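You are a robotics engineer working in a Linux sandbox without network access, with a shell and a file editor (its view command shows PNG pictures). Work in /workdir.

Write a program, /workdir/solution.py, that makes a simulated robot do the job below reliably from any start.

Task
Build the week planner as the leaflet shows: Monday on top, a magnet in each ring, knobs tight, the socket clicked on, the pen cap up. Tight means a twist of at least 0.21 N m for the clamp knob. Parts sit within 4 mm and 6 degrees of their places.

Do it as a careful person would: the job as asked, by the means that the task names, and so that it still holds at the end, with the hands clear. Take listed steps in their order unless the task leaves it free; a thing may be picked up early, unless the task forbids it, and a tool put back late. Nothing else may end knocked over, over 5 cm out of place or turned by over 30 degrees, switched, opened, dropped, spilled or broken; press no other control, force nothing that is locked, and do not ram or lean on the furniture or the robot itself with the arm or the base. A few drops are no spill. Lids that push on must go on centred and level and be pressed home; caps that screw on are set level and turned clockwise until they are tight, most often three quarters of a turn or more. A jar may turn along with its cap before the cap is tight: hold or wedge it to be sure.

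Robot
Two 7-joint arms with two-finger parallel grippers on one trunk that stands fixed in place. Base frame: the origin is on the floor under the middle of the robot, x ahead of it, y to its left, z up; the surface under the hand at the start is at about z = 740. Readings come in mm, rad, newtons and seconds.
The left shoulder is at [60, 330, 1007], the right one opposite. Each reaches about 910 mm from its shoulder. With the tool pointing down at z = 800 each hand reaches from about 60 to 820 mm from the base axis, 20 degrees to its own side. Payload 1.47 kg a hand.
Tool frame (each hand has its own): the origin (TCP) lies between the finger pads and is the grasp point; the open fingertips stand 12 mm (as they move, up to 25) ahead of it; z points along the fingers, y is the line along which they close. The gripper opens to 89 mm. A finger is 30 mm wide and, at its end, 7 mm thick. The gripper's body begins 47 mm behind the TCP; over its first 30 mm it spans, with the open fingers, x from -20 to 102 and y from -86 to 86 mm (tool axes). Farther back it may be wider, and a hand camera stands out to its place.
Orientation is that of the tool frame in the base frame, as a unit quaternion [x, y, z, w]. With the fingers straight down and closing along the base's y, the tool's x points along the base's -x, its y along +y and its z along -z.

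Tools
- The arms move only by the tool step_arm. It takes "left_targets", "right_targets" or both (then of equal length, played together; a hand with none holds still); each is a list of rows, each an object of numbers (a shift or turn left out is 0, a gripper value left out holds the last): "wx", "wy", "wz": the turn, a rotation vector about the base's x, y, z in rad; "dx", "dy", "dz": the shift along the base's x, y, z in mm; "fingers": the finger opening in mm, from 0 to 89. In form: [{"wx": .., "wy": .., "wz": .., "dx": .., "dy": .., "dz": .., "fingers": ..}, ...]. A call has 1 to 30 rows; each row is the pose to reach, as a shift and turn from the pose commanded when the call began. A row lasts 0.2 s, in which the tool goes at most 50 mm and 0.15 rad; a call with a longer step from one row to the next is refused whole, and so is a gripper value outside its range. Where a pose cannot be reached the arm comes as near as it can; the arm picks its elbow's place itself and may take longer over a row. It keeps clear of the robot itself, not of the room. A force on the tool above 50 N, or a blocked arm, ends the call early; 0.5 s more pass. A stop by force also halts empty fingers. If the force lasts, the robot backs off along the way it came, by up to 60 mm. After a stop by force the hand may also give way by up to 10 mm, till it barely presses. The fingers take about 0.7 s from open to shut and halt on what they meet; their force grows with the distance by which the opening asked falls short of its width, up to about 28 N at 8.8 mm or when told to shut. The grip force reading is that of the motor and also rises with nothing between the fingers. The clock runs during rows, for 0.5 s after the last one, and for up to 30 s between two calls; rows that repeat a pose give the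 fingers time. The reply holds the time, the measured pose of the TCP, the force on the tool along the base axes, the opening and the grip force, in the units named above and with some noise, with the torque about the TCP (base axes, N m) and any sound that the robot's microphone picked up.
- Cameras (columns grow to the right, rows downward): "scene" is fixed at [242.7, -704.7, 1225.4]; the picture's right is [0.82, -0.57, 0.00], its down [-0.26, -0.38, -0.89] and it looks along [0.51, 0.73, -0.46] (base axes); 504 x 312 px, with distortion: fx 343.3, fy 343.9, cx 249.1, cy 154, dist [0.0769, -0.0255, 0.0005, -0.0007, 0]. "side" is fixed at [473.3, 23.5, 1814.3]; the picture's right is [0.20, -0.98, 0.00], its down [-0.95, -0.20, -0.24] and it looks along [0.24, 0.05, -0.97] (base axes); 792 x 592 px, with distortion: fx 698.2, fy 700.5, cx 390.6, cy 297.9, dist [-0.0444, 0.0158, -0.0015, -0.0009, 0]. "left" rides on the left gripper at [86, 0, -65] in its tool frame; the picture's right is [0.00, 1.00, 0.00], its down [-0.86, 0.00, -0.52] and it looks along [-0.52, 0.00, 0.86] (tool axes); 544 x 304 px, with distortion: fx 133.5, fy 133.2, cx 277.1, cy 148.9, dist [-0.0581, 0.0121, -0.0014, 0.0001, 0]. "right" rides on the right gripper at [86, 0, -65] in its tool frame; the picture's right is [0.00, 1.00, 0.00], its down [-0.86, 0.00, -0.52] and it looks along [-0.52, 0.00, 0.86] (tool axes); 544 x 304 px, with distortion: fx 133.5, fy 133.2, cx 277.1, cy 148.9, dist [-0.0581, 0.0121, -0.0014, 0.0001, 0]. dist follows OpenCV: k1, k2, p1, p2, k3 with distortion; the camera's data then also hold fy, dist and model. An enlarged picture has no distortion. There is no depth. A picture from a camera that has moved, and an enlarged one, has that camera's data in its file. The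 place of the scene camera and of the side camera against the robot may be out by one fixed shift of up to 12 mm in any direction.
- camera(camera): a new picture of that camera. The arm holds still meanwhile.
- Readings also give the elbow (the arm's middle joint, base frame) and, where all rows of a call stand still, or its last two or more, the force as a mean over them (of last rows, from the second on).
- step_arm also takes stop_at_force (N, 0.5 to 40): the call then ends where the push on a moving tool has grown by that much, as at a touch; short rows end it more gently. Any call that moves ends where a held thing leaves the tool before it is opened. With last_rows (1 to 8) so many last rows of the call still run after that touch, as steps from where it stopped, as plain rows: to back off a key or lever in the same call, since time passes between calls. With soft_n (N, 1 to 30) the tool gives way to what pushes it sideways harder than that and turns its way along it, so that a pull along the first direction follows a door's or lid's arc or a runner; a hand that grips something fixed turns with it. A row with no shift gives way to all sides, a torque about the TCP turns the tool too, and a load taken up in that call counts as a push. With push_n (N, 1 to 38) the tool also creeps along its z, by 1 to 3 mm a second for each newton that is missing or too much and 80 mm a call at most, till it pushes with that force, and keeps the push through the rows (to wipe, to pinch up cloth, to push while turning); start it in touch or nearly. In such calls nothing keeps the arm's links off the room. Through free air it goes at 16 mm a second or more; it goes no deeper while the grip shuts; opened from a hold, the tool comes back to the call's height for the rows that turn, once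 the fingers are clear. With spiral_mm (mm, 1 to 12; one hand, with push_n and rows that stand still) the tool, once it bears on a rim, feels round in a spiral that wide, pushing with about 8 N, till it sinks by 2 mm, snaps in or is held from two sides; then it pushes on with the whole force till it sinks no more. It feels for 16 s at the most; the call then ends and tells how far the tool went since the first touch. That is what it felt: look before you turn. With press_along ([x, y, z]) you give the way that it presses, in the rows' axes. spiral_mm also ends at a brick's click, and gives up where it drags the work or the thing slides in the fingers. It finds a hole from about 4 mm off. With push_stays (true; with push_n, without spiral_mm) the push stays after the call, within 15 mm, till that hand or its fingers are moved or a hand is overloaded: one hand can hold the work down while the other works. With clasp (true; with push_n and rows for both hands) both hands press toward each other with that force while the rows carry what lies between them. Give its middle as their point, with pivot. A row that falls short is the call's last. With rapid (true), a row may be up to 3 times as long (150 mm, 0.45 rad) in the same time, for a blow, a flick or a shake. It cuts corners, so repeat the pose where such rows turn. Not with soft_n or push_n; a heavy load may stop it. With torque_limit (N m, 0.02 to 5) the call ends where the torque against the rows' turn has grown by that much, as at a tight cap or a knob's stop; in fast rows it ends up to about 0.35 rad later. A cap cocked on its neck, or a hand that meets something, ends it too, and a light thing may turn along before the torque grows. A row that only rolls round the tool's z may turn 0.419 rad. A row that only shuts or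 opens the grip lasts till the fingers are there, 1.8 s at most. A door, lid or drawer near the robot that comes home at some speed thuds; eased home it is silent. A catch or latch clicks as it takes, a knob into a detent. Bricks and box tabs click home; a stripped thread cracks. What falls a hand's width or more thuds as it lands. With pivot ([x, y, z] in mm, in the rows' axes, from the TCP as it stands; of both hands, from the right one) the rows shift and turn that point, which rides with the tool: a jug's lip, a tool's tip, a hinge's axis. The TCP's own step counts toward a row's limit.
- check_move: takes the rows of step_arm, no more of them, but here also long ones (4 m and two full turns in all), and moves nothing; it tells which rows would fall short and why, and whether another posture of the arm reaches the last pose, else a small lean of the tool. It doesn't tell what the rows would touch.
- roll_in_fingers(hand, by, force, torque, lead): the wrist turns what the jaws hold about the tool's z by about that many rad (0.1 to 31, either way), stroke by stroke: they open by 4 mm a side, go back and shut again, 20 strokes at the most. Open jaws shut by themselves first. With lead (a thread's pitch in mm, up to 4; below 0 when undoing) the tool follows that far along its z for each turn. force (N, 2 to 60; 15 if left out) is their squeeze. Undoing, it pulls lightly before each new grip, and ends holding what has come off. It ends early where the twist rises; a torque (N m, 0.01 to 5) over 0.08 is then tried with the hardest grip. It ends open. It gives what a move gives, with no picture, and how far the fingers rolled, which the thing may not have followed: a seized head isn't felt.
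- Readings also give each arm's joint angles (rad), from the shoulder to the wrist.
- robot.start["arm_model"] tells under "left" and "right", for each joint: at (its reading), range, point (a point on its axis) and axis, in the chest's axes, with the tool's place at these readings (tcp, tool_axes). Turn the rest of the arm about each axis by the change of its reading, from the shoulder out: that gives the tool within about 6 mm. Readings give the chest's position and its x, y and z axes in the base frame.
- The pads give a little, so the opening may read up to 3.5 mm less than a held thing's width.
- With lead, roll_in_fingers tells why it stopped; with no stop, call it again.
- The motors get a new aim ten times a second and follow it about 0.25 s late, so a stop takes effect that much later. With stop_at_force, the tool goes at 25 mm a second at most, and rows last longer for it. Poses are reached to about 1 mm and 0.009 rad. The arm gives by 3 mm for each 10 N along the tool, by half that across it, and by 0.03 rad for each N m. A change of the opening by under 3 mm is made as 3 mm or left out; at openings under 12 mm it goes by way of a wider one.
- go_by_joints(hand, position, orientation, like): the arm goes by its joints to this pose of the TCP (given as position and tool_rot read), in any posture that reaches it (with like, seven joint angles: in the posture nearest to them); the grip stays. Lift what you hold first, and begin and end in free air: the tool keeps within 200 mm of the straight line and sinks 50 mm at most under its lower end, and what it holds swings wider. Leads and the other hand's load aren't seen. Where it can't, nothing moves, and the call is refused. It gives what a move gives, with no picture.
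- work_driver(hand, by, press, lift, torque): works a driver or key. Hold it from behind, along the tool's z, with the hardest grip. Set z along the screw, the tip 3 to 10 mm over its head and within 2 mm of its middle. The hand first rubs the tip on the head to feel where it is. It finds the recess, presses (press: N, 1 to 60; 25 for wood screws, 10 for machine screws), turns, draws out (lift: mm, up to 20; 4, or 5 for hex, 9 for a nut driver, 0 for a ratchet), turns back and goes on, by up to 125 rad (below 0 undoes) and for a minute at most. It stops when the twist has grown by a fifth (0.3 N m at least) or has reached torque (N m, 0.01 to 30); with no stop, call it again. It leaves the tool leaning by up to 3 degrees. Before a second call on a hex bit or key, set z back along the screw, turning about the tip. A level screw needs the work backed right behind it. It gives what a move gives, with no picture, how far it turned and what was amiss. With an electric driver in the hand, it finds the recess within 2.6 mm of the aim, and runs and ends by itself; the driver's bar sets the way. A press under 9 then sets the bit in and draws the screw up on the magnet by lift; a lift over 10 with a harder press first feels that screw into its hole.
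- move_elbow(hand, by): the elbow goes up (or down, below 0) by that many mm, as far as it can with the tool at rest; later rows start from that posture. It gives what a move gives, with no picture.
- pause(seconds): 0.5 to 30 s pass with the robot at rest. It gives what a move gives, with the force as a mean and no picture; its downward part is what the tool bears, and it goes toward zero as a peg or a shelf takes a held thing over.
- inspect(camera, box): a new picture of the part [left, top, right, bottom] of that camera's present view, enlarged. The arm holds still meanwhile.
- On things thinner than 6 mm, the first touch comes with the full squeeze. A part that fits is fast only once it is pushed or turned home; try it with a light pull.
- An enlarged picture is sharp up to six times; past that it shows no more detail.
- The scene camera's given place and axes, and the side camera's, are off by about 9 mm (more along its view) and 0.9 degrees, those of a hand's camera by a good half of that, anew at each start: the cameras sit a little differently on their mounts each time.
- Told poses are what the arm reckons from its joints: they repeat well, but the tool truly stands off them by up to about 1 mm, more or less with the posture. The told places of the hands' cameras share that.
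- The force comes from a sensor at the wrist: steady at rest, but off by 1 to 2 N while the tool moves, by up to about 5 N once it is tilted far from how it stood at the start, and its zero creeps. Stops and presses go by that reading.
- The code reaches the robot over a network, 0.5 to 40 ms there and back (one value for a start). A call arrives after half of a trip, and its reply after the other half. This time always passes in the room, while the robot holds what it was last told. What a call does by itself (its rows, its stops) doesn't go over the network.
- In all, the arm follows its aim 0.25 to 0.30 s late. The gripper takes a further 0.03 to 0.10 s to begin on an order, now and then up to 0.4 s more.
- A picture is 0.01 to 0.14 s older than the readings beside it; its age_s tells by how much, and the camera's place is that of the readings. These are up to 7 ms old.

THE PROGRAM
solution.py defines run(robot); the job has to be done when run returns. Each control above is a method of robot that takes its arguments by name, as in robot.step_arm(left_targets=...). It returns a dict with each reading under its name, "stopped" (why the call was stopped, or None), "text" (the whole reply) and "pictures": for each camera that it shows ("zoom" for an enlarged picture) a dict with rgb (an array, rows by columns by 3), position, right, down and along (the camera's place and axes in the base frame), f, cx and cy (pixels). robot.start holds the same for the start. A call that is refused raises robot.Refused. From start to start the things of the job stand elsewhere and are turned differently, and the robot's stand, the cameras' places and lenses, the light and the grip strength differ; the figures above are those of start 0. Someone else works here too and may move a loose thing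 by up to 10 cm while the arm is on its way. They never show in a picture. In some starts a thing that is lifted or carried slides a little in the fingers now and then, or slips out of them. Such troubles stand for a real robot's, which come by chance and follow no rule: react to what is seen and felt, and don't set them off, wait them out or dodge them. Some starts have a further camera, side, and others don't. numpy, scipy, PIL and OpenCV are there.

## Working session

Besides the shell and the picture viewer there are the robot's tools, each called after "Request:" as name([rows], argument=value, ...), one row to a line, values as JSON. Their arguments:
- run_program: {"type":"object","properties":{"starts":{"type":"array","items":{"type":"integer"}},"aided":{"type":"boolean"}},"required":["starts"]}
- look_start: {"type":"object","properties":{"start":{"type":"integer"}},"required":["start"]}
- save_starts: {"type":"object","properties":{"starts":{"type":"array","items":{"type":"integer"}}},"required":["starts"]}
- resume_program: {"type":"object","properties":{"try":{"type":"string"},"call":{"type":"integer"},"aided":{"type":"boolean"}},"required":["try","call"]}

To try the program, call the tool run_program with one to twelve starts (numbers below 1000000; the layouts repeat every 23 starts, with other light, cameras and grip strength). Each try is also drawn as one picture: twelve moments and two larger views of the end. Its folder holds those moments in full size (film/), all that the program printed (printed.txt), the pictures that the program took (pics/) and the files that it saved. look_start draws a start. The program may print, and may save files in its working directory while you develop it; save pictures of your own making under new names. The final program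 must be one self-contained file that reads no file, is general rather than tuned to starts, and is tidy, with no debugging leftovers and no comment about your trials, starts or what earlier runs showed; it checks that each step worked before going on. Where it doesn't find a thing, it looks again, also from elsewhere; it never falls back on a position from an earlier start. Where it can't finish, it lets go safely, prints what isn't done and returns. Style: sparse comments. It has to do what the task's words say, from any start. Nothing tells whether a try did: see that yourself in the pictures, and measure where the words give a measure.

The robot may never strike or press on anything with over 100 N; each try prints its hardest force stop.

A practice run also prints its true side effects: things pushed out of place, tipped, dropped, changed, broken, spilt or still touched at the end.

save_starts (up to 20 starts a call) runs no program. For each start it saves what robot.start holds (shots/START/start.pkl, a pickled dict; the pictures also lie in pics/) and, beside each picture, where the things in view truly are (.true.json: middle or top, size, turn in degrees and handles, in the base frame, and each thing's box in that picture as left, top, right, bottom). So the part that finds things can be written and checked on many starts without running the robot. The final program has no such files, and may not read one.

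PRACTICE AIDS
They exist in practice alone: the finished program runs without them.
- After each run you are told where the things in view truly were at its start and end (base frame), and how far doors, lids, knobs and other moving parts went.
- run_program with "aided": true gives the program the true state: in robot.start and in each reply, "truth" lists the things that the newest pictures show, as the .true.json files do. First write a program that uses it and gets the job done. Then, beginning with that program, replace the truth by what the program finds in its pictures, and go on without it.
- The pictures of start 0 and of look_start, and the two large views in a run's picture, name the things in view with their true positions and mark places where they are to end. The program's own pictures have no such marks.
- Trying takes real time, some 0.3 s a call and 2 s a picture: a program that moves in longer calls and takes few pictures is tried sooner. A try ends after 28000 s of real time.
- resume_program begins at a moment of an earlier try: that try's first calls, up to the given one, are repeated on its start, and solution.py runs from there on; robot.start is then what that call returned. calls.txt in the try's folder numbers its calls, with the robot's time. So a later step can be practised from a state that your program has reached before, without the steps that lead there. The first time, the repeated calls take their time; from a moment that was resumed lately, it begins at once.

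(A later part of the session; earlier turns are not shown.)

```bash
cd /workdir && cat src/a_geometry.py src/b_arm.py src/c_vision.py
```

```text
"""Builds the week planner with two arms, guided by the hand cameras and the wrist force sensors."""
import contextlib
import itertools

import cv2
import numpy as np
from scipy.ndimage import maximum_filter1d
from scipy.spatial.transform import Rotation

TABLE, TABLE_EDGE = 740.0, 490.0
MARGIN = 22.0
PACE = (34.0, 6.0)
JOINT_WEIGHTS = np.array([1, 1, 0.8, 0.8, 0.55, 0.6, 0.35])

# ---------------------------------------------------------------- geometry

X, Y, Z = np.eye(3)


def unit(v):
    return v / np.maximum(np.linalg.norm(v, axis=-1, keepdims=True), 1e-9)


def flattened(v, normal):
    return v - (v @ normal) * normal


def turn(vector):
    return cv2.Rodrigues(np.asarray(vector, float))[0]


def turn_vector(R):
    return Rotation.from_matrix(R).as_rotvec()


def about(axis, degrees):
    return turn(np.asarray(axis, float) * np.radians(degrees))


def frame(position=(0, 0, 0), R=np.eye(3)):
    T = np.eye(4)
    T[:3, :3], T[:3, 3] = R, position
    return T


def inverse(T):
    return frame(-T[:3, :3].T @ T[:3, 3], T[:3, :3].T)


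def placed(T, points):
    return np.asarray(points, float) @ T[:3, :3].T + T[:3, 3]


def shifted(T, offset):
    return frame(T[:3, 3] + offset, T[:3, :3])


def turned(T, R, pivot):
    return frame(pivot + R @ (T[:3, 3] - pivot), R @ T[:3, :3])


def gap(A, B):
    """Distance in mm and angle in degrees between two poses."""
    cosine = np.clip((np.sum(A[:3, :3] * B[:3, :3]) - 1) / 2, -1, 1)
    return np.linalg.norm(A[:3, 3] - B[:3, 3]), np.degrees(np.arccos(cosine))


def heading(v):
    return np.degrees(np.arctan2(v[1], v[0]))


def tool_axes(yaw, pitch):
    """Fingers down and the camera toward yaw, then the fingers raised toward yaw by pitch."""
    return about(Z, yaw) @ about(Y, -pitch) @ np.diag([1.0, -1, -1])


class Shape:
    """Convex solids, and sample points on the edges that a camera can see of them."""

    def __init__(self, spacing=2.0):
        self.spacing, self.rows, self.solids, self.hulls = spacing, [], [], []

    def line(self, a, b, n1, n2, smooth=False):
        a, b = np.asarray(a, float), np.asarray(b, float)
        length = np.linalg.norm(b - a)
        count = max(1, int(length / self.spacing))
        for s in (np.arange(count) + 0.5) / count:
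            self.rows.append(np.r_[a + s * (b - a), (b - a) / length, n1, n2, smooth])
        return self

    def loop(self, points, normal):
        for a, b in zip(points, np.roll(points, -1, 0)):
            self.line(a, b, normal, normal)
        return self

    def solid(self, low, high, smooth=False, rims=(True, True)):
        sides = unit(np.cross(np.roll(low, -1, 0) - low, high - low))
        up = unit(np.cross(low[1] - low[0], low[2] - low[1]))
        for i in range(len(low)):
            self.line(low[i], high[i], sides[i - 1], sides[i], smooth)
            for ring, cap, shown in zip((low, high), (-up, up), rims):
                self.line(ring[i - 1], ring[i], sides[i - 1], cap, not shown)
        normals = np.vstack([sides, -up, up])
        self.solids.append((normals, np.sum(normals * np.vstack([low, low[0], high[0]]), 1)))
        self.hulls.append(np.vstack([low, high]))
        return self

    def box(self, x, y, z):
        return self.solid(rectangle(x, y, z[0]), rectangle(x, y, z[1]))

    def cone(self, r, z, centre=(0, 0), rims=(True, True)):
        return self.solid(circle(r[0], z[0], centre), circle(r[1], z[1], centre), True, rims)

    def include(self, other, T):
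        R = T[:3, :3]
        self.rows += [np.r_[placed(T, row[:3]), (row[3:12].reshape(3, 3) @ R.T).ravel(), row[12]] for row in other.rows]
        self.solids += [(normals @ R.T, offsets + normals @ R.T @ T[:3, 3]) for normals, offsets in other.solids]
        self.hulls += [placed(T, hull) for hull in other.hulls]

    def done(self):
        rows = np.array(self.rows)
        self.points, self.tangents, self.n1, self.n2 = np.split(rows[:, :12], 4, 1)
        self.smooth = rows[:, 12] > 0
        self.corners = np.vstack(self.hulls or [self.points])
        self.low, self.high = self.corners.min(0), self.corners.max(0)
        self.middle = (self.low + self.high) / 2
        self.boxes = Boxes.spanning([np.c_[hull.min(0), hull.max(0)] for hull in self.hulls])
        return self


def rectangle(x, y, z):
    return np.array([(x[0], y[0], z), (x[1], y[0], z), (x[1], y[1], z), (x[0], y[1], z)], float)


def circle(radius, z, centre=(0, 0), count=32):
    a = np.arange(count) * 2 * np.pi / count
    return np.c_[centre[0] + radius * np.cos(a), centre[1] + radius * np.sin(a), np.full(count, z)]


def hidden(points, eye, solids, margin):
    """Which points have one of the convex solids, grown by margin, between them and the eye."""
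    result = np.zeros(len(points), bool)
    for normals, offsets in solids:
        room, rate = offsets + margin - points @ normals.T, (eye - points) @ normals.T
        t = room / np.where(np.abs(rate) < 1e-9, 1e-9, rate)
        enter, leave = np.where(rate <= -1e-9, t, 0).max(1), np.where(rate > -1e-9, t, 1).min(1)
        result |= np.maximum(enter, 0) < np.minimum(leave, 1)
    return result


class Boxes:
    """Oriented boxes: centres, axes as columns, half sizes."""

    def __init__(self, centres, axes, halves):
        self.centres, self.axes, self.halves = centres, axes, halves

    @staticmethod
    def spanning(limits):
        limits = np.array(limits, float).reshape(-1, 3, 2)
        return Boxes(limits.mean(2), np.tile(np.eye(3), (len(limits), 1, 1)), np.ptp(limits, axis=2) / 2)

    @staticmethod
    def join(groups):
        groups = [Boxes.spanning([])] + list(groups)
        return Boxes(*(np.concatenate([getattr(g, k) for g in groups]) for k in ('centres', 'axes', 'halves')))

    def at(self, T):
        return Boxes(placed(T, self.centres), T[:3, :3] @ self.axes, self.halves)

    def only(self, chosen):
        return Boxes(self.centres[chosen], self.axes[chosen], self.halves[chosen])

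    def local(self, points):
        return (points[None] - self.centres[:, None]) @ self.axes

    def distances(self, points):
        """From each box (rows) to each point (columns)."""
        return np.linalg.norm(np.maximum(np.abs(self.local(points)) - self.halves[:, None], 0), axis=2)

    def clearance(self, other, enough=30.0):
        """Smallest gap between the two sets by separating axes; below zero where they overlap."""
        near = other.distances(self.centres) - np.linalg.norm(self.halves, axis=1) < enough
        j, i = np.nonzero(near)
        if not len(i):
            return enough
        A, B = self.axes[i].transpose(0, 2, 1), other.axes[j].transpose(0, 2, 1)
        axes = unit(np.concatenate([A, B, np.cross(A[:, :, None], B[:, None]).reshape(-1, 9, 3)], 1))
        apart = np.abs(axes @ (self.centres[i] - other.centres[j])[..., None])
        extent = (np.abs(axes @ self.axes[i]) @ self.halves[i][..., None]
                  + np.abs(axes @ other.axes[j]) @ other.halves[j][..., None])
        gaps = np.where(np.abs(axes).sum(2) > 0.5, (apart - extent)[..., 0], -np.inf)
        return min(enough, gaps.max(1).min())

    def hide(self, points, eye, margin):
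        start, size = self.local(points), self.halves[:, None] + margin
        ray = self.local(eye[None]) - start
        ray = np.where(np.abs(ray) < 1e-9, 1e-9, ray)
        a, b = (-size - start) / ray, (size - start) / ray
        return (np.maximum(np.minimum(a, b).max(2), 0) < np.minimum(np.maximum(a, b).min(2), 1)).any(0)


# ---------------------------------------------------------------- the arms

class Trouble(Exception):
    """A step did not go as planned, and may be tried again."""


class DeadEnd(Exception):
    """A step has failed for good."""


def finger_advance(opening):
    return np.sqrt(55 ** 2 - (opening / 2 - 9) ** 2) - 42.04


def fingertip(opening):
    return 11.5 + finger_advance(opening)


def gripper_boxes(opening):
    a, tip = opening / 2, fingertip(opening)
    finger = np.array([[(-16, 16), (a, a + 7), (tip - 42, tip)],
                       [(-8.5, 8.5), (a + 7, a + 14.5), (tip - 45, tip - 8)],
                       [(-14.5, 14.5), (min(a + 3, 14), a + 18), (-47, min(tip - 38, -36 if a > 25 else 0))],
                       [(-7, 7), (a + 14, a + 32), (-60, tip - 42)],
                       [(-7, 7), (a + 14, 57 + 0.34 * opening), (-85, tip - 54)]])
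    body = [[(-24, 24), (-53, 53), (-80, -45)], [(-36, 36), (-53, 53), (-150, -80)],
            [(-59, -30), (-25, 25), (-120, -78)], [(70, 111), (-16, 16), (-100, -58)],
            [(36, 80), (-7, 7), (-125, -85)]]
    return Boxes.spanning(np.concatenate([finger, finger * [[1], [-1], [1]], body]))


def finger_outline(opening):
    """Edges of the two fingers that the hand's own camera sees against the table."""
    lines = [((15.91, 6.9, -2 if opening > 70 else 1), (15.91, 6.9, 7.5), X, Y),
             ((15.18, 2.6, 10.21), (15.18, 6.2, 10.21), X, Z), ((-10, 0, 10.54), (10, 0, 10.54), -Y, Z),
             ((-14.53, 0, -25), (-14.53, 0, 6), -Y, -X)]
    if opening < 70:
        lines.append(((8.07, 13.79, -18), (8.07, 13.79, -4), X, Y))
    if opening < 30:
        lines.append(((5.51, 9, 2.82), (5.51, 12, 2.82), X, Z))
    shape, offset = Shape(1.0), np.array([0, opening / 2, finger_advance(opening)])
    for (a, b, n1, n2), mirror in itertools.product(lines, ([1, 1, 1], [1, -1, 1])):
        shape.line((a + offset) * mirror, (b + offset) * mirror, n1 * mirror, n2 * mirror)
    return shape.done()


def spin(axis, angles):
    """Rotation matrices about one axis, for an array of angles."""
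    K, angles = np.cross(np.eye(3), axis), np.asarray(angles)[..., None, None]
    return np.eye(3) + np.sin(angles) * K + (1 - np.cos(angles)) * (K @ K)


class Chain:
    """Kinematics of one arm, kept as it stands with all joints at zero."""

    def __init__(self, model, chest):
        self.points, self.axes = placed(chest, model['point']), unit(np.array(model['axis'])) @ chest[:3, :3].T
        self.tool = chest @ frame(model['tcp'], Rotation.from_matrix(np.array(model['tool_axes']).T).as_matrix())
        self.tool, self.points, self.axes = (v[0] for v in self.forward(-np.array(model['at']))[:3])
        self.limits = np.array(model['range']) + [0.1, -0.1]
        self.limits[3, 0], self.limits[5] = 0.72, np.clip(self.limits[5], -1.45, 2.3)
        shoulder, elbow, wrist = self.points[[1, 3, 5]]
        flange = placed(self.tool, [0, 0, -150])
        self.balls = [(2, (shoulder + elbow) / 2, 70), (3, elbow, 70), (3, wrist - [-30, 0, 260], 65),
                      (4, wrist - [0, 0, 170], 62), (4, wrist - [0, 0, 85], 68), (4, wrist, 72),
                      (5, flange - [0, 0, 95], 62), (5, flange - [0, 0, 35], 50)]

    def forward(self, q):
        """For rows of joint angles: tool poses, joint points, joint axes and the links' motions."""
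        q = np.atleast_2d(q)
        G, links = np.tile(np.eye(4), (len(q), 1, 1)), []
        for point, axis, angles in zip(self.points, self.axes, q.T):
            step = np.tile(np.eye(4), (len(q), 1, 1))
            step[:, :3, :3] = spin(axis, angles)
            step[:, :3, 3] = point - step[:, :3, :3] @ point
            G = G @ step
            links.append(G)
        links = np.stack(links, 1)
        points = np.einsum('njab,jb->nja', links[..., :3, :3], self.points) + links[..., :3, 3]
        return G @ self.tool, points, np.einsum('njab,jb->nja', links[..., :3, :3], self.axes), links

    def jacobians(self, q):
        T, points, axes, _ = self.forward(q)
        return T, np.concatenate([np.cross(axes, T[:, None, :3, 3] - points) / 300, axes], 2).transpose(0, 2, 1)

    def agility(self, q):
        return np.linalg.svd(self.jacobians(q)[1], compute_uv=False)[:, -1]

    def spheres(self, links):
        centres = [links[:, i, :3, :3] @ centre + links[:, i, :3, 3] for i, centre, _ in self.balls]
        return np.stack(centres, 1), np.array([radius for _, _, radius in self.balls])

    def postures(self, T):
        """All postures that give this tool pose, in closed form over a range of the last joint."""
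        signs = np.sign(self.axes @ (Y + Z))
        shoulder, elbow, wrist = self.points[[1, 3, 5]]
        last = np.linspace(*self.limits[6], 120)
        G = T @ inverse(self.tool)
        R6 = G[:3, :3] @ spin(self.axes[6], -last)
        span = placed(G, self.points[6]) + R6 @ (wrist - self.points[6]) - shoulder
        upper, fore = elbow - shoulder, wrist - elbow
        a, b = np.linalg.norm(upper), np.linalg.norm(fore)
        bend = (np.sum(span ** 2, 1) - a * a - b * b) / (2 * a * b)
        q4 = np.arccos(np.clip(bend, -1, 1)) + np.arctan2(upper[0], upper[2]) - np.arctan2(fore[0], fore[2])
        R4 = spin(Y, q4)
        u, u0, hinge = unit(span), unit(upper + R4 @ fore), R6[:, :, 1]
        lead, tilt = np.sum(R4[:, :, 2] * u0, 1), np.sum(hinge * u, 1)
        m0, e = unit(R4[:, :, 2] - lead[:, None] * u0), unit(hinge - tilt[:, None] * u)
        swivel = -lead * tilt / np.sqrt(np.maximum((1 - lead ** 2) * (1 - tilt ** 2), 1e-12))
        found = []
        for side, fold in itertools.product((1, -1), repeat=2):
            m = swivel[:, None] * e + side * np.sqrt(np.maximum(1 - swivel ** 2, 0))[:, None] * np.cross(u, e)
            R3 = np.stack([u, m, np.cross(u, m)], 2) @ np.stack([u0, m0, np.cross(u0, m0)], 1)
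            M = (R3 @ R4).transpose(0, 2, 1) @ R6
            q = np.c_[np.arctan2(fold * R3[:, 1, 2], fold * R3[:, 0, 2]), fold * np.arccos(np.clip(R3[:, 2, 2], -1, 1)),
                      np.arctan2(fold * R3[:, 2, 1], -fold * R3[:, 2, 0]), q4, np.arctan2(-M[:, 0, 1], M[:, 1, 1]),
                      np.arctan2(-M[:, 2, 0], M[:, 2, 2]), last * signs[6]] * signs
            q[:, 5] = (q[:, 5] + 2) % (2 * np.pi) - 2
            found.append(q[(np.abs(bend) < 1) & (np.abs(swivel) < 1) & (self.margins(q) > 0)])
        return np.vstack(found)

    def margins(self, q):
        return np.minimum(q - self.limits[:, 0], self.limits[:, 1] - q).min(-1)

    def follow(self, q, poses):
        """Where rows of postures get to when the tool runs through the poses; and whether they manage."""
        q, good, trail = np.array(q), np.ones(len(q), bool), []
        for goal in poses:
            for _ in range(3):
                T, J = self.jacobians(q)
                error = np.c_[(goal[:3, 3] - T[:, :3, 3]) / 300,
                              turn_vector(goal[:3, :3] @ T[:, :3, :3].transpose(0, 2, 1))]
                Jt = J.transpose(0, 2, 1)
                q = q + (Jt @ np.linalg.solve(J @ Jt + 2e-4 * np.eye(6), error[..., None]))[..., 0]
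            good &= (np.linalg.norm(error, axis=1) < 0.004) & (self.margins(q) > 0.005)
            trail.append(q)
        return np.stack(trail, 1), good

    def nudged(self, q, points):
        """The postures, changed as little as may be to bring the TCP to the points."""
        for _ in range(5):
            T, J = self.jacobians(q)
            q = q + (np.linalg.pinv(J[:, :3]) @ np.clip((points - T[:, :3, 3]) / 300, -0.5, 0.5)[..., None])[..., 0]
        return q

    def discomfort(self, q):
        elbow = self.forward(q)[1][:, 3] - self.points[1]
        inward = -elbow[:, 1] * np.sign(self.points[1, 1])
        return (0.25 / (self.agility(q) + 0.01) + 0.15 / (self.margins(q).clip(0) + 0.08)
                + (np.maximum(120 - elbow[:, 2], 0) / 120) ** 2 + (np.maximum(inward - 60, 0) / 110) ** 2
                + 0.3 * np.maximum(np.abs(q[:, 0]) - 1.2, 0) + 0.3 * np.maximum(np.abs(q[:, 2]) - 1.5, 0))


def between(A, B, step=25.0, degrees=6.0):
    """Evenly spaced poses on the straight way from A, ending with B."""
    shift, twist = B[:3, 3] - A[:3, 3], turn_vector(B[:3, :3] @ A[:3, :3].T)
    count = int(np.ceil(max(np.linalg.norm(shift) / step, np.degrees(np.linalg.norm(twist)) / degrees, 1e-6)))
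    return [frame(A[:3, 3] + s * shift, turn(s * twist) @ A[:3, :3]) for s in np.arange(1, count + 1) / count]


# ---------------------------------------------------------------- pictures

# Hue and its tolerance in degrees, then the ranges of saturation and of brightness against the table's.
COLOURS = {
    'red': (0, 14, 0.45, 2, 0.35, 3), 'orange': (29, 10, 0.38, 2, 0.6, 3), 'yellow': (53, 9, 0.36, 2, 0.6, 3),
    'green': (113, 22, 0.235, 0.65, 0.7, 3), 'teal': (176, 13, 0.40, 2, 0.3, 3), 'blue': (208, 14, 0.22, 0.75, 0.8, 3),
    'navy': (220, 20, 0.19, 0.8, 0.12, 1.1), 'purple': (274, 18, 0.35, 2, 0.35, 3), 'pink': (341, 14, 0.18, 0.55, 0.6, 3),
    'wood': (38, 24, 0.08, 0.32, 0.5, 1.8), 'table': (123, 38, 0.05, 0.26, 0.3, 1.9),
    'dark': (None, 0, -1, 0.3, -1, 0.92), 'light': (None, 0, -1, 0.15, 0.8, 9), 'grey': (None, 0, -1, 0.3, -1, 9),
}
TABLE_COLOUR = np.array([0.87, 1.0, 0.88])


def colour_match(image, colour, shade=1.0):
    image = image.astype(np.float32)
    hue, saturation, value = np.moveaxis(cv2.cvtColor(image, cv2.COLOR_RGB2HSV), -1, 0)
    centre, tolerance, pale, vivid, dim, bright = COLOURS[colour]
    if centre is None:
        slack = (0.022 + 0.016 * value - image[..., 1] + np.maximum(image[..., 0], image[..., 2])) / 0.025
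    else:
        slack = (tolerance - np.abs((hue - centre + 180) % 360 - 180)) / 6
    slack = np.min([slack, (vivid - saturation) / 0.05, (saturation - pale) / 0.05,
                    (value - dim * shade) / 0.12, (bright - value) / 0.12], 0)
    return np.clip(slack + 0.5, 0, 1).astype(np.float32)


class View:
    """An undistorted picture, with the camera's pose and the boxes that stand in its way."""

    def __init__(self, picture, pose, white):
        self.rgb, self.pose, self.white, self.blockers = picture['rgb'], pose, white, Boxes.join([])
        self.f, self.centre = picture['f'], np.array([picture['cx'], picture['cy']])
        self.size = np.array(self.rgb.shape[1::-1])
        self.image = cv2.GaussianBlur(self.rgb.astype(np.float32), (0, 0), 0.6)
        self.tones, self.shade = {}, 1.0

    @property
    def eye(self):
        return self.pose[:3, 3]

    def project(self, points):
        local = (points - self.eye) @ self.pose[:3, :3]
        return local[..., :2] / np.maximum(local[..., 2:], 1e-3) * self.f + self.centre

    def rays(self, pixels):
        flat = (np.asarray(pixels, float) - self.centre) / self.f
        return np.concatenate([flat, np.ones_like(flat[..., :1])], -1) @ self.pose[:3, :3].T

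    def on_level(self, pixels, z):
        rays = self.rays(pixels)
        return self.eye + rays * (z - self.eye[2]) / np.minimum(rays[..., 2:], -1e-3)

    def inside(self, pixels, border=3):
        return np.all((pixels >= border) & (pixels < self.size - border), -1)

    def sees(self, points):
        return self.inside(self.project(points)) & ~self.blockers.hide(points, self.eye, 0.3)

    def clear_at(self, z, edge=0.0):
        """A mask of the pixels through which this level is in sight, against the table beyond its edge."""
        pixels = np.stack(np.meshgrid(*(np.arange(2, size, 4) for size in self.size)), -1)
        clear = self.sees(self.on_level(pixels.reshape(-1, 2), z)).reshape(pixels.shape[:2])
        clear &= self.on_level(pixels, TABLE)[..., 0] > edge
        return cv2.resize(clear.astype(np.float32), tuple(self.size.tolist()))

    def block(self, boxes):
        self.blockers = boxes.only(boxes.distances(self.eye[None])[:, 0] > 25)
        return self

    def values(self, image, points):
        return sample(image, self.project(points)[None])[0]

    def tone(self, colour):
        """How well each pixel matches the named colour, from 0 to 1."""
        if colour not in self.tones:
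            self.tones[colour] = colour_match(self.image / self.white, colour, self.shade)
        return self.tones[colour]


def sample(image, pixels):
    pixels = pixels.astype(np.float32)
    return cv2.remap(image, pixels[..., 0], pixels[..., 1], cv2.INTER_LINEAR, borderMode=cv2.BORDER_REPLICATE)


class Trace:
    """The edges that a view should show of a shape, and the edges that it does show across them."""

    def __init__(self, shape, T, view, colour, axes, pivot, sigma, reach=None):
        eye = placed(inverse(T), view.eye)
        sight = unit(eye - shape.points)
        a, b = np.sum(sight * shape.n1, 1), np.sum(sight * shape.n2, 1)
        outline = (a > 0) != (b > 0)
        points = placed(T, shape.points)
        index = np.nonzero(np.where(shape.smooth, outline, np.maximum(a, b) > 0.03))[0]
        index = index[view.sees(points[index])]
        index = index[~hidden(shape.points[index], eye, shape.solids, -0.25)]
        index = index[::1 + len(index) // 600]
        self.count = len(index)
        if not self.count:
            return
        points, R = points[index], T[:3, :3]
        self.pixels = pixels = view.project(points)
        along = view.project(points + 0.1 * shape.tangents[index] @ R.T) - pixels
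        self.weight = np.minimum(np.linalg.norm(along, axis=1) * 10 * shape.spacing / 2.5, 1)
        along = unit(along)
        across = np.c_[-along[:, 1], along[:, 0]]
        outward = view.project(points + 0.1 * (shape.n1 + shape.n2)[index] @ R.T) - pixels
        across *= np.where(np.sum(outward * across, 1) < 0, -1, 1)[:, None]
        motions = [np.broadcast_to(axis, points.shape) for axis in axes.T]
        motions += [np.cross(axis, points - pivot) * np.pi / 180 for axis in axes.T]
        rates = [np.sum((view.project(points + 0.01 * m) - pixels) * across, 1) * 100 for m in motions]
        self.rates = np.stack(rates + [outline[index] * view.f / ((points - view.eye) @ view.pose[:3, 2])], 1)
        if reach is None:
            reach = np.clip(3 * np.percentile(np.linalg.norm(self.rates * sigma, axis=1), 90), 4, 60)
        self.reach = reach = int(np.ceil(reach))
        steps = np.arange(-reach - 1, reach + 1.1, 0.5)
        grid = pixels[:, None] + steps[:, None] * across[:, None]
        profile = sum(sample(view.image, grid + k * along[:, None]) for k in (-1.5, 0, 1.5)) / 3
        faint = 0.03 * np.linalg.norm(profile[:, 2:-2], axis=2) + 2.5
        slope = np.linalg.norm(profile[:, 2:] - profile[:, :-2], axis=2)
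        left, middle, right = slope[:, :-2], slope[:, 1:-1], slope[:, 2:]
        self.offsets = steps[2:-2] + 0.25 * (left - right) / np.minimum(left - 2 * middle + right, -1e-6)
        self.peaks = ((middle >= left) & (middle > right)) * middle ** 2 / (middle ** 2 + faint ** 2)
        if colour:
            grid, doubt = grid[:, 2:-2], 0.25 if colour == 'light' else 0.5
            inner, outer = (sample(view.tone(colour), grid + k * across[:, None]) for k in (-2, 2))
            self.peaks *= np.where(outline[index, None], (0.15 + 0.85 * inner) * (1 - doubt * outer),
                                   0.15 + 0.55 * np.maximum(inner, outer))

    def votes(self, moves, slack):
        spread = maximum_filter1d(self.peaks, 1 + 4 * int(slack), axis=1)
        spread = cv2.blur(spread, (1 + 2 * int(slack), 1)) * (self.weight * self.stake)[:, None]
        column = np.clip(np.rint((moves @ self.rates.T + self.reach) * 2), 0, 4 * self.reach).astype(int)
        return spread[np.arange(self.count), column].sum(1)

    def match(self, move, slack):
        error = self.offsets - (self.rates @ move)[:, None]
        strength = self.peaks / (1 + (error / slack) ** 2) ** 2
        rows, best = np.arange(self.count), strength.argmax(1)
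        return self.offsets[rows, best], strength[rows, best] * self.weight


class Fit:
    """The pose near a guess at which a shape's edges lie on the edges in the views.

    shots pairs the shape with each view. sigma tells how far the guess may be out: along the axes in mm,
    then about them in degrees. A seventh unknown lets the whole outline look a little fat or thin.
    """

    def __init__(self, shots, guess, sigma, colour=None, axes=np.eye(3), pivot=None):
        self.sigma = sigma = np.maximum(np.r_[sigma, 0.2], 1e-3)
        self.pose, self.score, self.count, self.spread = guess, 0.0, 0, sigma
        pivot = placed(guess, shots[0][0].middle) if pivot is None else pivot
        total = np.zeros(7)
        for reach, slacks in ((None, (2, 1.5, 1)), (5, (2, 1, 0.7)), (3, (0.7, 0.5, 0.5))):
            traces = [Trace(shape, self.pose, view, colour, axes, pivot, sigma, reach) for shape, view in shots]
            self.traces = traces = [trace for trace in traces if trace.count]
            self.count = sum(trace.weight.sum() for trace in traces)
            if self.count < 4:
                self.score = 0.0
                return
            self.share_out()
            starts = self.search() if reach is None else [np.zeros(7)]
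            move = max((self.descend(start, total, slacks) for start in starts), key=lambda r: r[0])[1]
            self.pose = shifted(turned(self.pose, turn(axes @ np.radians(move[3:6])), pivot), axes @ move[:3])
            pivot, total = pivot + axes @ move[:3], np.r_[(total + move)[:6], 0]
        self.score = sum(trace.match(move, 1.5)[1] @ trace.stake for trace in traces) / self.count

    def share_out(self):
        """Gives more say to edges that alone fix a direction, such as the ends of a long part."""
        H = np.diag(self.sigma ** -2.0) + sum(t.rates.T @ (t.rates * t.weight[:, None]) for t in self.traces)
        levers = [np.sum(t.rates @ np.linalg.inv(H) * t.rates, 1) for t in self.traces]
        mean = sum(lever @ t.weight for lever, t in zip(levers, self.traces)) / self.count
        for lever, trace in zip(levers, self.traces):
            trace.stake = 0.5 + 0.5 * lever / mean

    def search(self):
        random = np.random.default_rng(0)
        moves = np.vstack([np.zeros(7), random.normal(size=(1500, 7)) * self.sigma * 1.2])
        slack = max(1, max(trace.reach for trace in self.traces) // 10)
        for scale in (0.3, 0.12, 0):
            votes = sum(trace.votes(moves, slack) for trace in self.traces) / self.count
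            best = moves[np.argsort(0.003 * np.sum((moves / self.sigma) ** 2, 1) - votes)[:12]]
            moves = np.vstack([best, np.repeat(best, 50, 0) + random.normal(size=(600, 7)) * self.sigma * scale])
            slack = max(1, slack // 2)
        return np.vstack([best[:3], np.zeros(7)])

    def descend(self, move, total, slacks):
        for slack in np.repeat(slacks, 2):
            H, g, support = np.diag(self.sigma ** -2.0), -total / self.sigma ** 2, 0
            for trace in self.traces:
                offsets, weights = trace.match(move, slack)
                H = H + 2 * trace.rates.T @ (trace.rates * weights[:, None])
                g = g + 2 * trace.rates.T @ (weights * offsets)
                support += weights @ trace.stake
            move = np.linalg.solve(H, g)
        self.spread = np.sqrt(np.diag(np.linalg.inv(H)))
        return support / self.count - 0.003 * np.sum(((total + move) / self.sigma) ** 2), move
```

```bash
cd /workdir && cat src/d_kit.py src/f_survey.py
```

```text
# ---------------------------------------------------------------- the kit

DAYS = {'Friday': 'orange', 'Thursday': 'pink', 'Wednesday': 'blue', 'Tuesday': 'green', 'Monday': 'yellow'}
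RIDGE_Y, RIDGE_TOP, PLATE_TOP, HOLE_X, STUD_X = 20.0, 40.0, 16.0, 115.0, 119.5
POST_FOOT, POST_BODY, POST_LENGTH, STRIP_HEIGHT = 6.0, 187.0, 221.0, 30.0
RAIL_TOP, POCKET_FLOOR, SOCKET_TOP, PEN_FLOOR, RACK_FLOOR = 213.0, 8.0, 64.0, 27.0, 4.0
POCKET, SOCKET_STUD = (-59.6, -30.7), (112.0, -35.0)


class Hold:
    """A way to pinch a part: the tool's pose in the part's frame, and the width between the pads.

    A loose part may also be met with the tool leaning, as the closing fingers then turn it into line.
    """

    def __init__(self, tool, width, cost, leans=()):
        self.tool, self.width, self.cost, self.leans = tool, width, cost, leans

    def fits(self, opening):
        return opening > max(self.width - 4.5, 2)


class Kind:
    """What a sort of part looks like, how it can lie on the table and how it can be held."""

    def __init__(self, shape, colour, ups, round_=False, rolls=2, symmetry=1, shiny=False, cradle=0.0):
        self.shape, self.colour, self.round, self.shiny = shape.done(), colour, round_, shiny
        self.holds, self.marks, self.ups, self.cradle = [], [], [unit(np.array(up, float)) for up in ups], cradle
        self.long = long = Z if round_ else np.eye(3)[np.argmax(shape.high - shape.low)]
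        self.slender = (shape.high - shape.low) @ long > 5 * np.median(shape.high - shape.low)
        across = X if long[2] else Z
        self.lookalikes = [turned(np.eye(4), about(across, flip) @ about(long, roll), shape.middle)
                           for roll in np.arange(0, 360, 360 / rolls) for flip in (0, 180)]
        self.spins = [frame(R=about(Z, angle)) for angle in np.arange(0, 360, 360 / (24 if round_ else symmetry))]
        cloud = np.random.default_rng(0).uniform(shape.low, shape.high, (400, 3))
        self.inner = cloud[np.any([(cloud @ n.T < d - 1).all(1) for n, d in shape.solids], 0)][:80]

    def pinch(self, axis, width, points, toward, spread, depths, cost=0.0, leans=(), corner=0):
        """Adds holds that close along the axis, the fingers pointing within spread degrees of toward.

        With corner, the part is held that far off the middle of the pads, so that slanting fingers clear the table.
        """
        opened = gripper_boxes(min(width + 7, 89))
        for angle, sign, (k, depth) in itertools.product(range(-spread, min(spread + 1, 180), 15), (1, -1),
                                                         enumerate(depths)):
            z = about(axis, angle) @ toward
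            R = np.c_[np.cross(sign * axis, z), sign * axis, z]
            for point, aside in itertools.product(np.array(points, float), {corner, -corner}):
                tool = frame(point + R @ (aside, 0, depth - fingertip(width)), R)
                if opened.at(tool).clearance(self.shape.boxes) > 0.4:
                    askew = abs((angle + 45) % 90 - 45) / 90
                    lever = np.linalg.norm(point - self.shape.middle) / 70
                    leaning = [turned(tool, about(self.long, s * lean), point) for lean in leans for s in (1, -1)]
                    self.holds.append(Hold(tool, width, cost + 0.5 * k + askew + lever ** 2, leaning))
        return self

    def mark(self, x, y, z, normal, look, expected=1.0):
        """Adds a patch that tells lookalike poses apart: it has a colour, bears print or is darker than what is above it."""
        points = np.random.default_rng(0).uniform(*np.transpose([x, y, z]), (60, 3))
        self.marks.append((points[points[:, 0].argsort()], normal, look, expected))
        return self

    def resting(self, up, x=0.0, y=0.0, yaw=0.0):
        """The pose on the table with this side up and, at yaw 0, the longest side along x."""
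        along = np.eye(3)[np.argmax((self.shape.high - self.shape.low) * (np.abs(up) < 0.5))]
        side = unit(np.cross(up, Z if self.round and abs(up[2]) < 0.5 else along))
        R = about(Z, yaw) @ np.array([np.cross(side, up), side, up])
        middle = R @ self.shape.middle
        return frame((x - middle[0], y - middle[1], TABLE - np.min(self.shape.corners @ up)), R)

    def settled(self, T):
        """The nearest pose in which the part lies on the bare table."""
        side, step = (self.ups[-1], 15) if self.round else (Y, 90)
        up = T[:3, :3] @ max([Z, -Z] + [about(Z, angle) @ side for angle in range(0, 360, step)], key=T[2, :3].dot)
        T = turned(T, Rotation.align_vectors([Z], [up])[0].as_matrix(), placed(T, self.shape.middle))
        return shifted(T, (TABLE - placed(T, self.shape.corners)[:, 2].min()) * Z)

    def outlined(self, T, views, edge, random):
        """A pose near T at which the part covers as much of its colour in the views, and as little else, as may be."""
        cloud, centre, R = self.inner - self.shape.middle, placed(T, self.shape.middle), T[:3, :3]
        cloud = np.vstack([cloud, random.choice(self.shape.points, 50) - self.shape.middle])
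        worths = [(view.tone(self.colour) - 0.55) * view.clear_at(centre[2], edge) for view in views]
        reach = np.r_[12 + 40 * self.long, 0.15 + self.long] if np.ptp(cloud @ self.long) > 100 else np.repeat([14, 1.2], 3)
        best = np.zeros((1, 6))
        for scale in np.geomspace(1, 0.02, 12):
            moves = np.vstack([best, random.choice(best, 500) + random.normal(size=(500, 6)) * reach * scale])
            turns = Rotation.from_rotvec(-moves[:, 3:]).as_matrix()
            points = (cloud @ turns + moves[:, None, :3]) @ R.T + centre
            cover = 0
            for view, worth in zip(views, worths):
                pixels = view.project(points)
                spread = (pixels - pixels.mean(1, keepdims=True)) / view.f
                area = np.sqrt(np.linalg.det(spread.transpose(0, 2, 1) @ spread))
                cover = cover + area * np.mean(sample(worth, pixels) * view.inside(pixels), 1)
            best = moves[np.argsort(np.maximum(TABLE - 3 - points[..., 2].min(1), 0) - cover)[:25]]
        return turned(shifted(T, R @ best[0, :3]), turn(R @ best[0, 3:]), centre + R @ best[0, :3])

    def mismatch(self, T, views):
        """How badly the marks in sight agree with this pose, and how many of them are in sight."""
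        errors = []
        for (points, normal, look, expected), view in itertools.product(self.marks, views):
            points = placed(T, points)
            sight = unit(view.eye - points[0])
            if self.round:
                points = points + self.shape.high[0] * unit(sight - T[:3, 2] * (sight @ T[:3, 2]))
            seen = view.sees(points)
            if seen.mean() > 0.7 and (normal is None or sight @ T[:3, :3] @ normal > 0.45):
                light, above = (view.values(view.image, points[seen] + rise * T[:3, 2]).sum(1) for rise in (0, 6))
                if look == 'print':
                    value = np.clip((np.abs(np.diff(light)).mean() / (light.mean() + 20) - 0.04) / 0.08, 0, 1)
                elif look == 'darker':
                    value = np.mean(light < 0.75 * above)
                else:
                    value = view.values(view.tone(look), points[seen]).mean()
                errors.append(abs(value - expected))
        return np.mean(errors) if errors else 0.3, len(errors)

    def slid(self, T, view):
        """The pose, shifted along a long part's length, at which its colour ends where the part does."""
        low, high = np.sort(self.shape.hulls[0] @ self.long)[[0, -1]]
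        section = self.inner - np.outer(self.inner @ self.long, self.long)
        depth = np.outer(np.linspace(0, 14, len(section)), self.long)
        within = np.vstack([section + low * self.long + depth, section + high * self.long - depth])
        beyond = np.vstack([section + low * self.long - depth, section + high * self.long + depth])

        def contrast(shift):
            pose = T @ frame(shift * self.long)
            bare = beyond[~hidden(beyond, placed(inverse(pose), view.eye), self.shape.solids[:1], 0)]
            tones = [(view.values(view.tone(self.colour), p) - 0.5) @ view.sees(p) if len(p) else 0
                     for p in (placed(pose, within), placed(pose, bare))]
            return tones[0] - tones[1] - 0.15 * abs(shift) - 12 * (shift != 0)

        return T @ frame(max(range(-100, 101, 2), key=contrast) * self.long)

    def fill(self, T, views):
        """The share of the part's outline that has its colour."""
        points = placed(T, self.inner)
        tones = np.concatenate([view.values(view.tone(self.colour), points)[view.sees(points)] for view in views])
        return tones.mean() if len(tones) > 5 else 0.0


def base_kind():
    shape = Shape(3).box((-135, 135), (-60, 1), (1.9, 15)).box((-135, 135), (39, 60), (1.9, 15))
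    shape.box((-135, 135), (1, 39), (1.9, 39.2)).cone((7, 7), (15, 23.4), SOCKET_STUD, (False, True))
    for x in (-HOLE_X, HOLE_X):
        shape.loop(rectangle((x - 11.2, x + 11.2), (RIDGE_Y - 11.2, RIDGE_Y + 11.2), 38.2), Z)
    shape.loop(rectangle((POCKET[0] - 36.6, POCKET[0] + 36.6), (POCKET[1] - 17.6, POCKET[1] + 17.6), 15), Z)
    kind = Kind(shape, 'dark', [Z], rolls=1)
    kind.lookalikes = [np.eye(4), frame(R=about(Z, 180))]
    shape.corners[shape.corners[:, 2] < 2, 2] = 0
    (left, front), (right, back) = np.add(POCKET, [(-36.6, -17.6), (36.6, 17.6)])
    plate = [[(-135, 135), y, (1.9, 16)] for y in ((-60, front), (back, 60))]
    plate += [[x, (front, back), (1.9, z)] for x, z in (((-135, left), 16), ((left, right), POCKET_FLOOR), ((right, 135), 16))]
    shape.boxes = Boxes.join([Boxes.spanning(plate), shape.boxes.only([2, 3])])
    return kind.pinch(Y, 38, [(x, RIDGE_Y, 28) for x in (-30, 0, 30)], -Z, 45, (7, 3, -1))


def post_kind():
    shape = Shape().box((-10.9, 10.9), (-10.9, 10.9), (0, POST_BODY))
    shape.cone((3.7, 3.7), (POST_BODY, POST_LENGTH - 0.4), (HOLE_X - STUD_X, 0), (False, True))
    for y in (-3.7, 3.7):
        shape.line((10.9, y, 0), (10.9, y, POST_BODY), X, X)
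        for z, normal in ((0, -Z), (POST_BODY, Z)):
            shape.line((10.9, y, z), (2.5, y, z), normal, normal)
    kind = Kind(shape, 'light', [Y], rolls=4, shiny=True)
    kind.lookalikes += [flip @ frame((POST_LENGTH - POST_BODY) * Z) for flip in kind.lookalikes[1::2]]
    kind.mark((-5.5, -3.5), (-1, 1), (194, 215), None, 'grey')
    kind.mark((3, 7), (-1, 1), (196, 215), None, 'grey', 0).mark((-7, 7), (-7, 7), (5, 25), None, 'grey')
    for axis in (X, Y):
        kind.pinch(axis, 22, [(0, 0, z) for z in (85, 110, 135)], np.cross(axis, Z), 180, (7, 2))
        kind.pinch(axis, 22, [(0, 0, 170)], -Z, 30, (6,))
    return kind


def strip_kind(colour):
    kind = Kind(Shape(3).box((-111.6, 111.6), (-3, 3), (0.3, 29.6)), colour, [Z, Y])
    for x, normal in itertools.product((-1, 1), (-Y, Y)):
        kind.mark(sorted((97 * x, 78 * x)), 3 * normal[[1, 1]], (9, 21), normal, 'print', x < 0 and normal[1] < 0)
    kind.pinch(Y, 6, [(x, 0, 24) for x in range(-90, 91, 15)], -Z, 30, (8, 3), 0, (15, 30))
    kind.pinch(Y, 6, [(x, 0, 6) for x in range(-90, 91, 30)], Z, 30, (6,), 1.0, (15, 30))
    for face in (Y, -Y):
        kind.pinch(Z, 30, [(x, 0, 15) for x in (-100, -85, -60, -35, 35, 60, 85, 100)], face, 0, (1.4,), 1.0)
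    return kind


def rail_kind():
    shape = Shape(3).box((-135, 135), (-10.9, 10.9), (0.3, 19.6))
    for x, (z, normal) in itertools.product((-STUD_X, STUD_X), ((0.3, -Z), (19.6, Z))):
        shape.loop(circle(6.1, z, (x, 0), 16), normal)
    kind = Kind(shape, 'navy', [Z], rolls=4, symmetry=2)
    for side in (-1, 1):
        kind.mark((-70, 70), (11 * side,) * 2, (6, 14), side * Y, 'print')
        kind.mark((-70, 70), (-4, 4), (10 + 10 * side,) * 2, side * Z, 'print', 0)
    points = [(x, 0, 10) for x in (-60, -30, 0, 30, 60)]
    return kind.pinch(Y, 22, points, -Z, 45, (6, 1, -4)).pinch(Z, 20, points, Y, 180, (7,), 1.5)


def knob_kind():
    shape = Shape(1.5).cone((14.2, 15), (0, 0.8), rims=(True, False)).cone((15, 15), (0.8, 13.2), rims=(False, False))
    shape.cone((15, 14.2), (13.2, 14), rims=(False, True)).loop(circle(5.1, 14), Z).loop(circle(5.1, 0), -Z)
    return Kind(shape, 'dark', [Z, X], True, 1).pinch(Y, 30, [(0, 0, 7)], -Z, 180, (4, -2, -6))


def magnet_kind():
    shape = Shape(1.5).cone((11, 11), (0, 3.4))
    for radii, heights in (((11, 6.9), (3.4, 6)), ((6.9, 6.9), (6, 16.7)), ((6.9, 8), (16.7, 18.6))):
        shape.cone(radii, heights, rims=(False, False))
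    shape.cone((8, 8), (18.6, 22.6), rims=(False, True))
    kind = Kind(shape, 'red', [Z, (1, 0, -0.16)], True, 1).pinch(Y, 16, [(0, 0, 20)], -Z, 45, (11, 7, 4))
    kind.pinch(Y, 16, [(4.7, 0, 20)], about(Y, 10) @ -Z, 0, (11.5,), 0.1)
    kind.pinch(Y, 16, [(0, 0, 27)], -kind.ups[1], 30, (5, 3, 0), 1.5).pinch(Y, 22, [(0, 0, 2)], Z, 60, (6,), 2.0)
    kind.pinch(Y, 16, [(0, 0, 20.5)], -Z, 75, (2,), 2.5, corner=11).pinch(Y, 22, [(0, 0, 2)], Z, 75, (3,), 2.5, corner=9)
    return kind.pinch(Z, 23, [(0, 0, 11.3)], X, 0, (3, 1), 2.5, corner=11)


def eraser_kind():
    shape = Shape().box((-35, 35), (-16.7, 16.7), (0.3, 4)).box((-35, 35), (-16.7, 16.7), (4, 25.5))
    kind = Kind(shape, 'light', [Z, Y], symmetry=2)
    for side in (-1, 1):
        kind.mark((-28, 28), (16.7 * side,) * 2, (1.5, 3), side * Y, 'darker')
        kind.mark((35 * side,) * 2, (-12, 12), (1.5, 3), side * X, 'darker')
    kind.mark((-28, 28), (-12, 12), (0, 0), -Z, 'light', 0).mark((-28, 28), (-12, 12), (25.5, 25.5), Z, 'light')
    kind.pinch(X, 70, [(0, 0, 17)], -Z, 180, (8, 3, -3))
    return kind.pinch(Y, 33, [(0, 0, 15)], -Z, 180, (9, 3, -3)).pinch(Z, 26, [(0, 0, 13)], Y, 180, (9, 3))


def socket_kind():
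    shape = Shape(1.5).cone((12.9, 12.9), (0.2, 47.8)).loop(circle(8.7, 47.8), Z).loop(circle(7, 0.2), -Z)
    kind = Kind(shape, 'teal', [Z, X], True, 1).pinch(Y, 26, [(0, 0, 34)], -Z, 180, (10, 5))
    return kind.pinch(Y, 26, [(0, 0, 24)], X, 60, (4,), 2.5, corner=8).pinch(Z, 48, [(0, 0, 24)], X, 0, (5,), 3.0, corner=7)


def pen_kind():
    shape = Shape().cone((7.75, 7.75), (0.5, 133.3)).cone((7.75, 7.75), (94, 100))
    kind = Kind(shape, 'purple', [X], True, 1, cradle=1.5).mark((-2, 2), (-2, 2), (96, 98), None, 'purple', 0)
    return kind.pinch(Y, 16, [(0, 0, z) for z in (67, 82)], -Z, 180, (4, 1))


# ---------------------------------------------------------------- finding things

class Map:
    """Views laid out as seen from straight above."""
    CELL = 2.0
    XS, YS = np.arange(420, 1160, CELL), np.arange(-720, 720, CELL)

    def __init__(self, views):
        self.views, self.masks = views, [view.clear_at(TABLE + 45) for view in views]

    def tone(self, colour, z=TABLE):
        points = np.stack(np.broadcast_arrays(self.XS[:, None], self.YS, z), -1)
        total, weights = 0, 1e-9
        for view, mask in zip(self.views, self.masks):
            pixels, sight = view.project(points), view.eye - points
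            weight = sample(mask, pixels) * view.inside(pixels) * view.f ** 2 * (sight[..., 2] / np.sum(sight ** 2, 2)) ** 4
            weight = weight * 1e6
            total, weights = total + weight * sample(view.tone(colour), pixels), weights + weight
        return (total / weights).astype(np.float32)

    def where(self, cells):
        """From columns and rows to x and y."""
        return np.asarray(cells, float)[..., ::-1] * self.CELL + [self.XS[0], self.YS[0]]

    def largest(self, mask):
        """The places of the cells in the mask's largest patch."""
        count, labels, stats, _ = cv2.connectedComponentsWithStats(mask.astype(np.uint8))
        cells = np.argwhere(labels == 1 + stats[1:, cv2.CC_STAT_AREA].argmax()) if count > 1 else np.zeros((0, 2))
        return self.where(cells[:, ::-1])

    def table_edge(self):
        band = self.tone('table')[:, np.abs(self.YS) < 450] > 0.5
        return float(np.median(self.XS[band.argmax(0)][band.any(0)]))

    def leaflet(self):
        """The boxes that the leaflet stands in, leaning back from its front edge."""
        cells = self.largest((self.tone('light') > 0.5) & (self.XS[:, None] > 790) & (np.abs(self.YS) < 560))
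        if len(cells) < 1000:
            return Boxes.join([])
        front = cells[np.unique(cells[:, 1], return_index=True)[1]]
        lines = [np.polyfit(*pair.T[::-1], 1) for pair in map(np.array, itertools.combinations(front[::9], 2))]
        edge = max((front[np.abs(np.polyval(line, front[:, 1]) - front[:, 0]) < 3] for line in lines
                    if abs(line[0]) < 0.6), key=len)
        (_, a), (_, b), line = edge[0], edge[-1], np.polyfit(edge[:, 1], edge[:, 0], 1)
        T = frame((np.polyval(line, (a + b) / 2), (a + b) / 2, TABLE), about(Z, -np.degrees(np.arctan(line[0]))))
        half = (b - a) / T[0, 0] / 2 + 8
        return Boxes.spanning([[(0.3 * z - 6, 300), (-half, half), (z, z + 80)] for z in range(0, 320, 80)]).at(T)

    def rack(self, edge):
        """The boxes round the low wooden rack that the strips stand in: its floor, and a comb to the left and right."""
        wood = ((self.tone('wood', TABLE + 4) > 0.5) & (self.XS[:, None] > edge + 10)).astype(np.uint8)
        wood = cv2.morphologyEx(wood, cv2.MORPH_OPEN, np.ones((3, 3)))
        cells = self.largest(cv2.morphologyEx(wood, cv2.MORPH_CLOSE, np.ones((15, 15))))
        if len(cells) < 500:
            return Boxes.join([])
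        (x, y), (length, width), yaw = cv2.minAreaRect(cells.astype(np.float32))
        if abs(np.sin(np.radians(yaw))) > 0.7:
            length, width, yaw = width, length, yaw - 90
        a, b = length / 2 + 3, width / 2 + 3
        limits = [[(-a, a), span, (0, top)] for span, top in (((-b, b), RACK_FLOOR), ((-b, 20 - b), 14), ((b - 20, b), 14))]
        return Boxes.spanning(limits).at(frame((x, y, TABLE), about(Z, yaw)))

    def guesses(self, kind, up, allowed, count):
        """Poses, with their merits, at which a part with this side up would cover a patch of its colour."""
        corners = placed(kind.resting(up), kind.shape.corners)
        length, width = np.ptp(corners[:, :2], axis=0) / 2
        top = corners[:, 2].max() if width < 40 else TABLE + PLATE_TOP
        tone = self.tone(kind.colour, top) * allowed
        column, row, columns, rows = cv2.boundingRect(cv2.medianBlur((tone > 0.4).astype(np.uint8), 3))
        if not rows:
            return []
        tone, disc = tone[row:row + rows, column:column + columns], kind.round and abs(up[2]) > 0.5
        steps = np.arange(-(np.hypot(length, width) + 8) // self.CELL, 0) * self.CELL
        x, y = np.meshgrid(*[np.r_[steps, 0, -steps[::-1]]] * 2, indexing='ij')
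        best, yaws = np.zeros_like(tone), np.zeros_like(tone)
        for yaw in [0] if disc else np.arange(-90, 90, np.clip(25 * width / length, 2.5, 10) if width < 40 else 4):
            u, v, _ = np.tensordot(about(Z, -yaw), [x, y, 0 * x], 1)
            outside = np.hypot(x, y) - width if disc else np.maximum(np.abs(u) - length, np.abs(v) - width)
            inner, rim = outside < 0, (outside > 1.5) & (outside < 7)
            kernel = (inner / inner.sum() - 0.7 * rim / rim.sum()).astype(np.float32)
            match = cv2.filter2D(tone, -1, kernel, borderType=cv2.BORDER_CONSTANT)
            yaws[match > best], best = yaw, np.maximum(best, match)
        found = []
        while len(found) < count and best.max() > 0.22:
            i, j = np.unravel_index(best.argmax(), best.shape)
            found.append((best[i, j], kind.resting(up, *self.where((j + column, i + row)), yaws[i, j])))
            cv2.ellipse(best, (int(j), int(i)), (int(width / 2 + 4), int(length / 2)), -float(yaws[i, j]), 0, 360, 0, -1)
        return found


class Sighting:
    """A part's pose as fitted to the views, and how well they bear it out."""

    def __init__(self, kind, guess, views, sigma, axes=np.eye(3), pivot=None):
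        self.kind, self.views, self.frame = kind, views, (axes, pivot)
        self.mirrors = kind.shiny and placed(guess, kind.shape.middle)[2] > TABLE + 53
        self.fit = Fit([(kind.shape, view) for view in views], guess, sigma, not self.mirrors and kind.colour, axes, pivot)
        self.pose, self.quality, self.mismatch, self.marks = self.fit.pose, self.fit.score, 0.3, 0
        if not self.mirrors:
            self.quality *= min(1.0, 0.25 + 1.25 * kind.fill(self.pose, views))
            self.mismatch, self.marks = kind.mismatch(self.pose, views)

    def or_slid(self, sigma):
        """Tries a long part shifted along its length to where its colour ends."""
        pose = self.kind.slid(self.pose, self.views[0]) if self.kind.slender and not self.mirrors else self.pose
        other = Sighting(self.kind, pose, self.views, sigma, *self.frame) if gap(pose, self.pose)[0] > 3 else self
        return other if other.quality > self.quality + 0.1 else self

    @property
    def merit(self):
        return self.quality - 0.6 * self.mismatch

    def best_lookalike(self, sigma, bias=0.04):
        """Tries the part turned over and round; the present pose stays unless another is clearly better."""
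        others = [Sighting(self.kind, self.pose @ flip, self.views, sigma) for flip in self.kind.lookalikes[1:]]
        return max([self] + others, key=lambda sighting: sighting.merit + bias * (sighting is self))


def fallen_sighting(kind, guess, views, edge, random, supported):
    """The best sighting of a part that lies anyhow near the guess; of equals, one that lies level."""
    def best(guesses, sigma):
        for _ in range(2):
            found = max((Sighting(kind, T, views, sigma) for T in guesses), key=lambda s: s.quality - 0.3 * s.mirrors)
            guesses = [found.pose @ frame(shift * kind.long) for shift in (range(-80, 81, 8) if kind.slender else [0])]
        return found

    level, wide = (3, 3, 1, 0.3, 0.3, 3), (3, 3, 3, 4, 4, 4)
    poses = [guess] + [kind.outlined(guess @ flip, views, edge, random) for flip in kind.lookalikes[:2] * 2]
    poses += [T @ kind.lookalikes[1] for T in poses if kind.round]
    lying, leaning = best([supported(kind, kind.settled(T)) for T in poses], level), best(poses, wide)
    lead = 0.06 if kind.slender else 0.12
    return (leaning if leaning.quality > lying.quality + lead else lying).best_lookalike(np.divide(level, 2))
```

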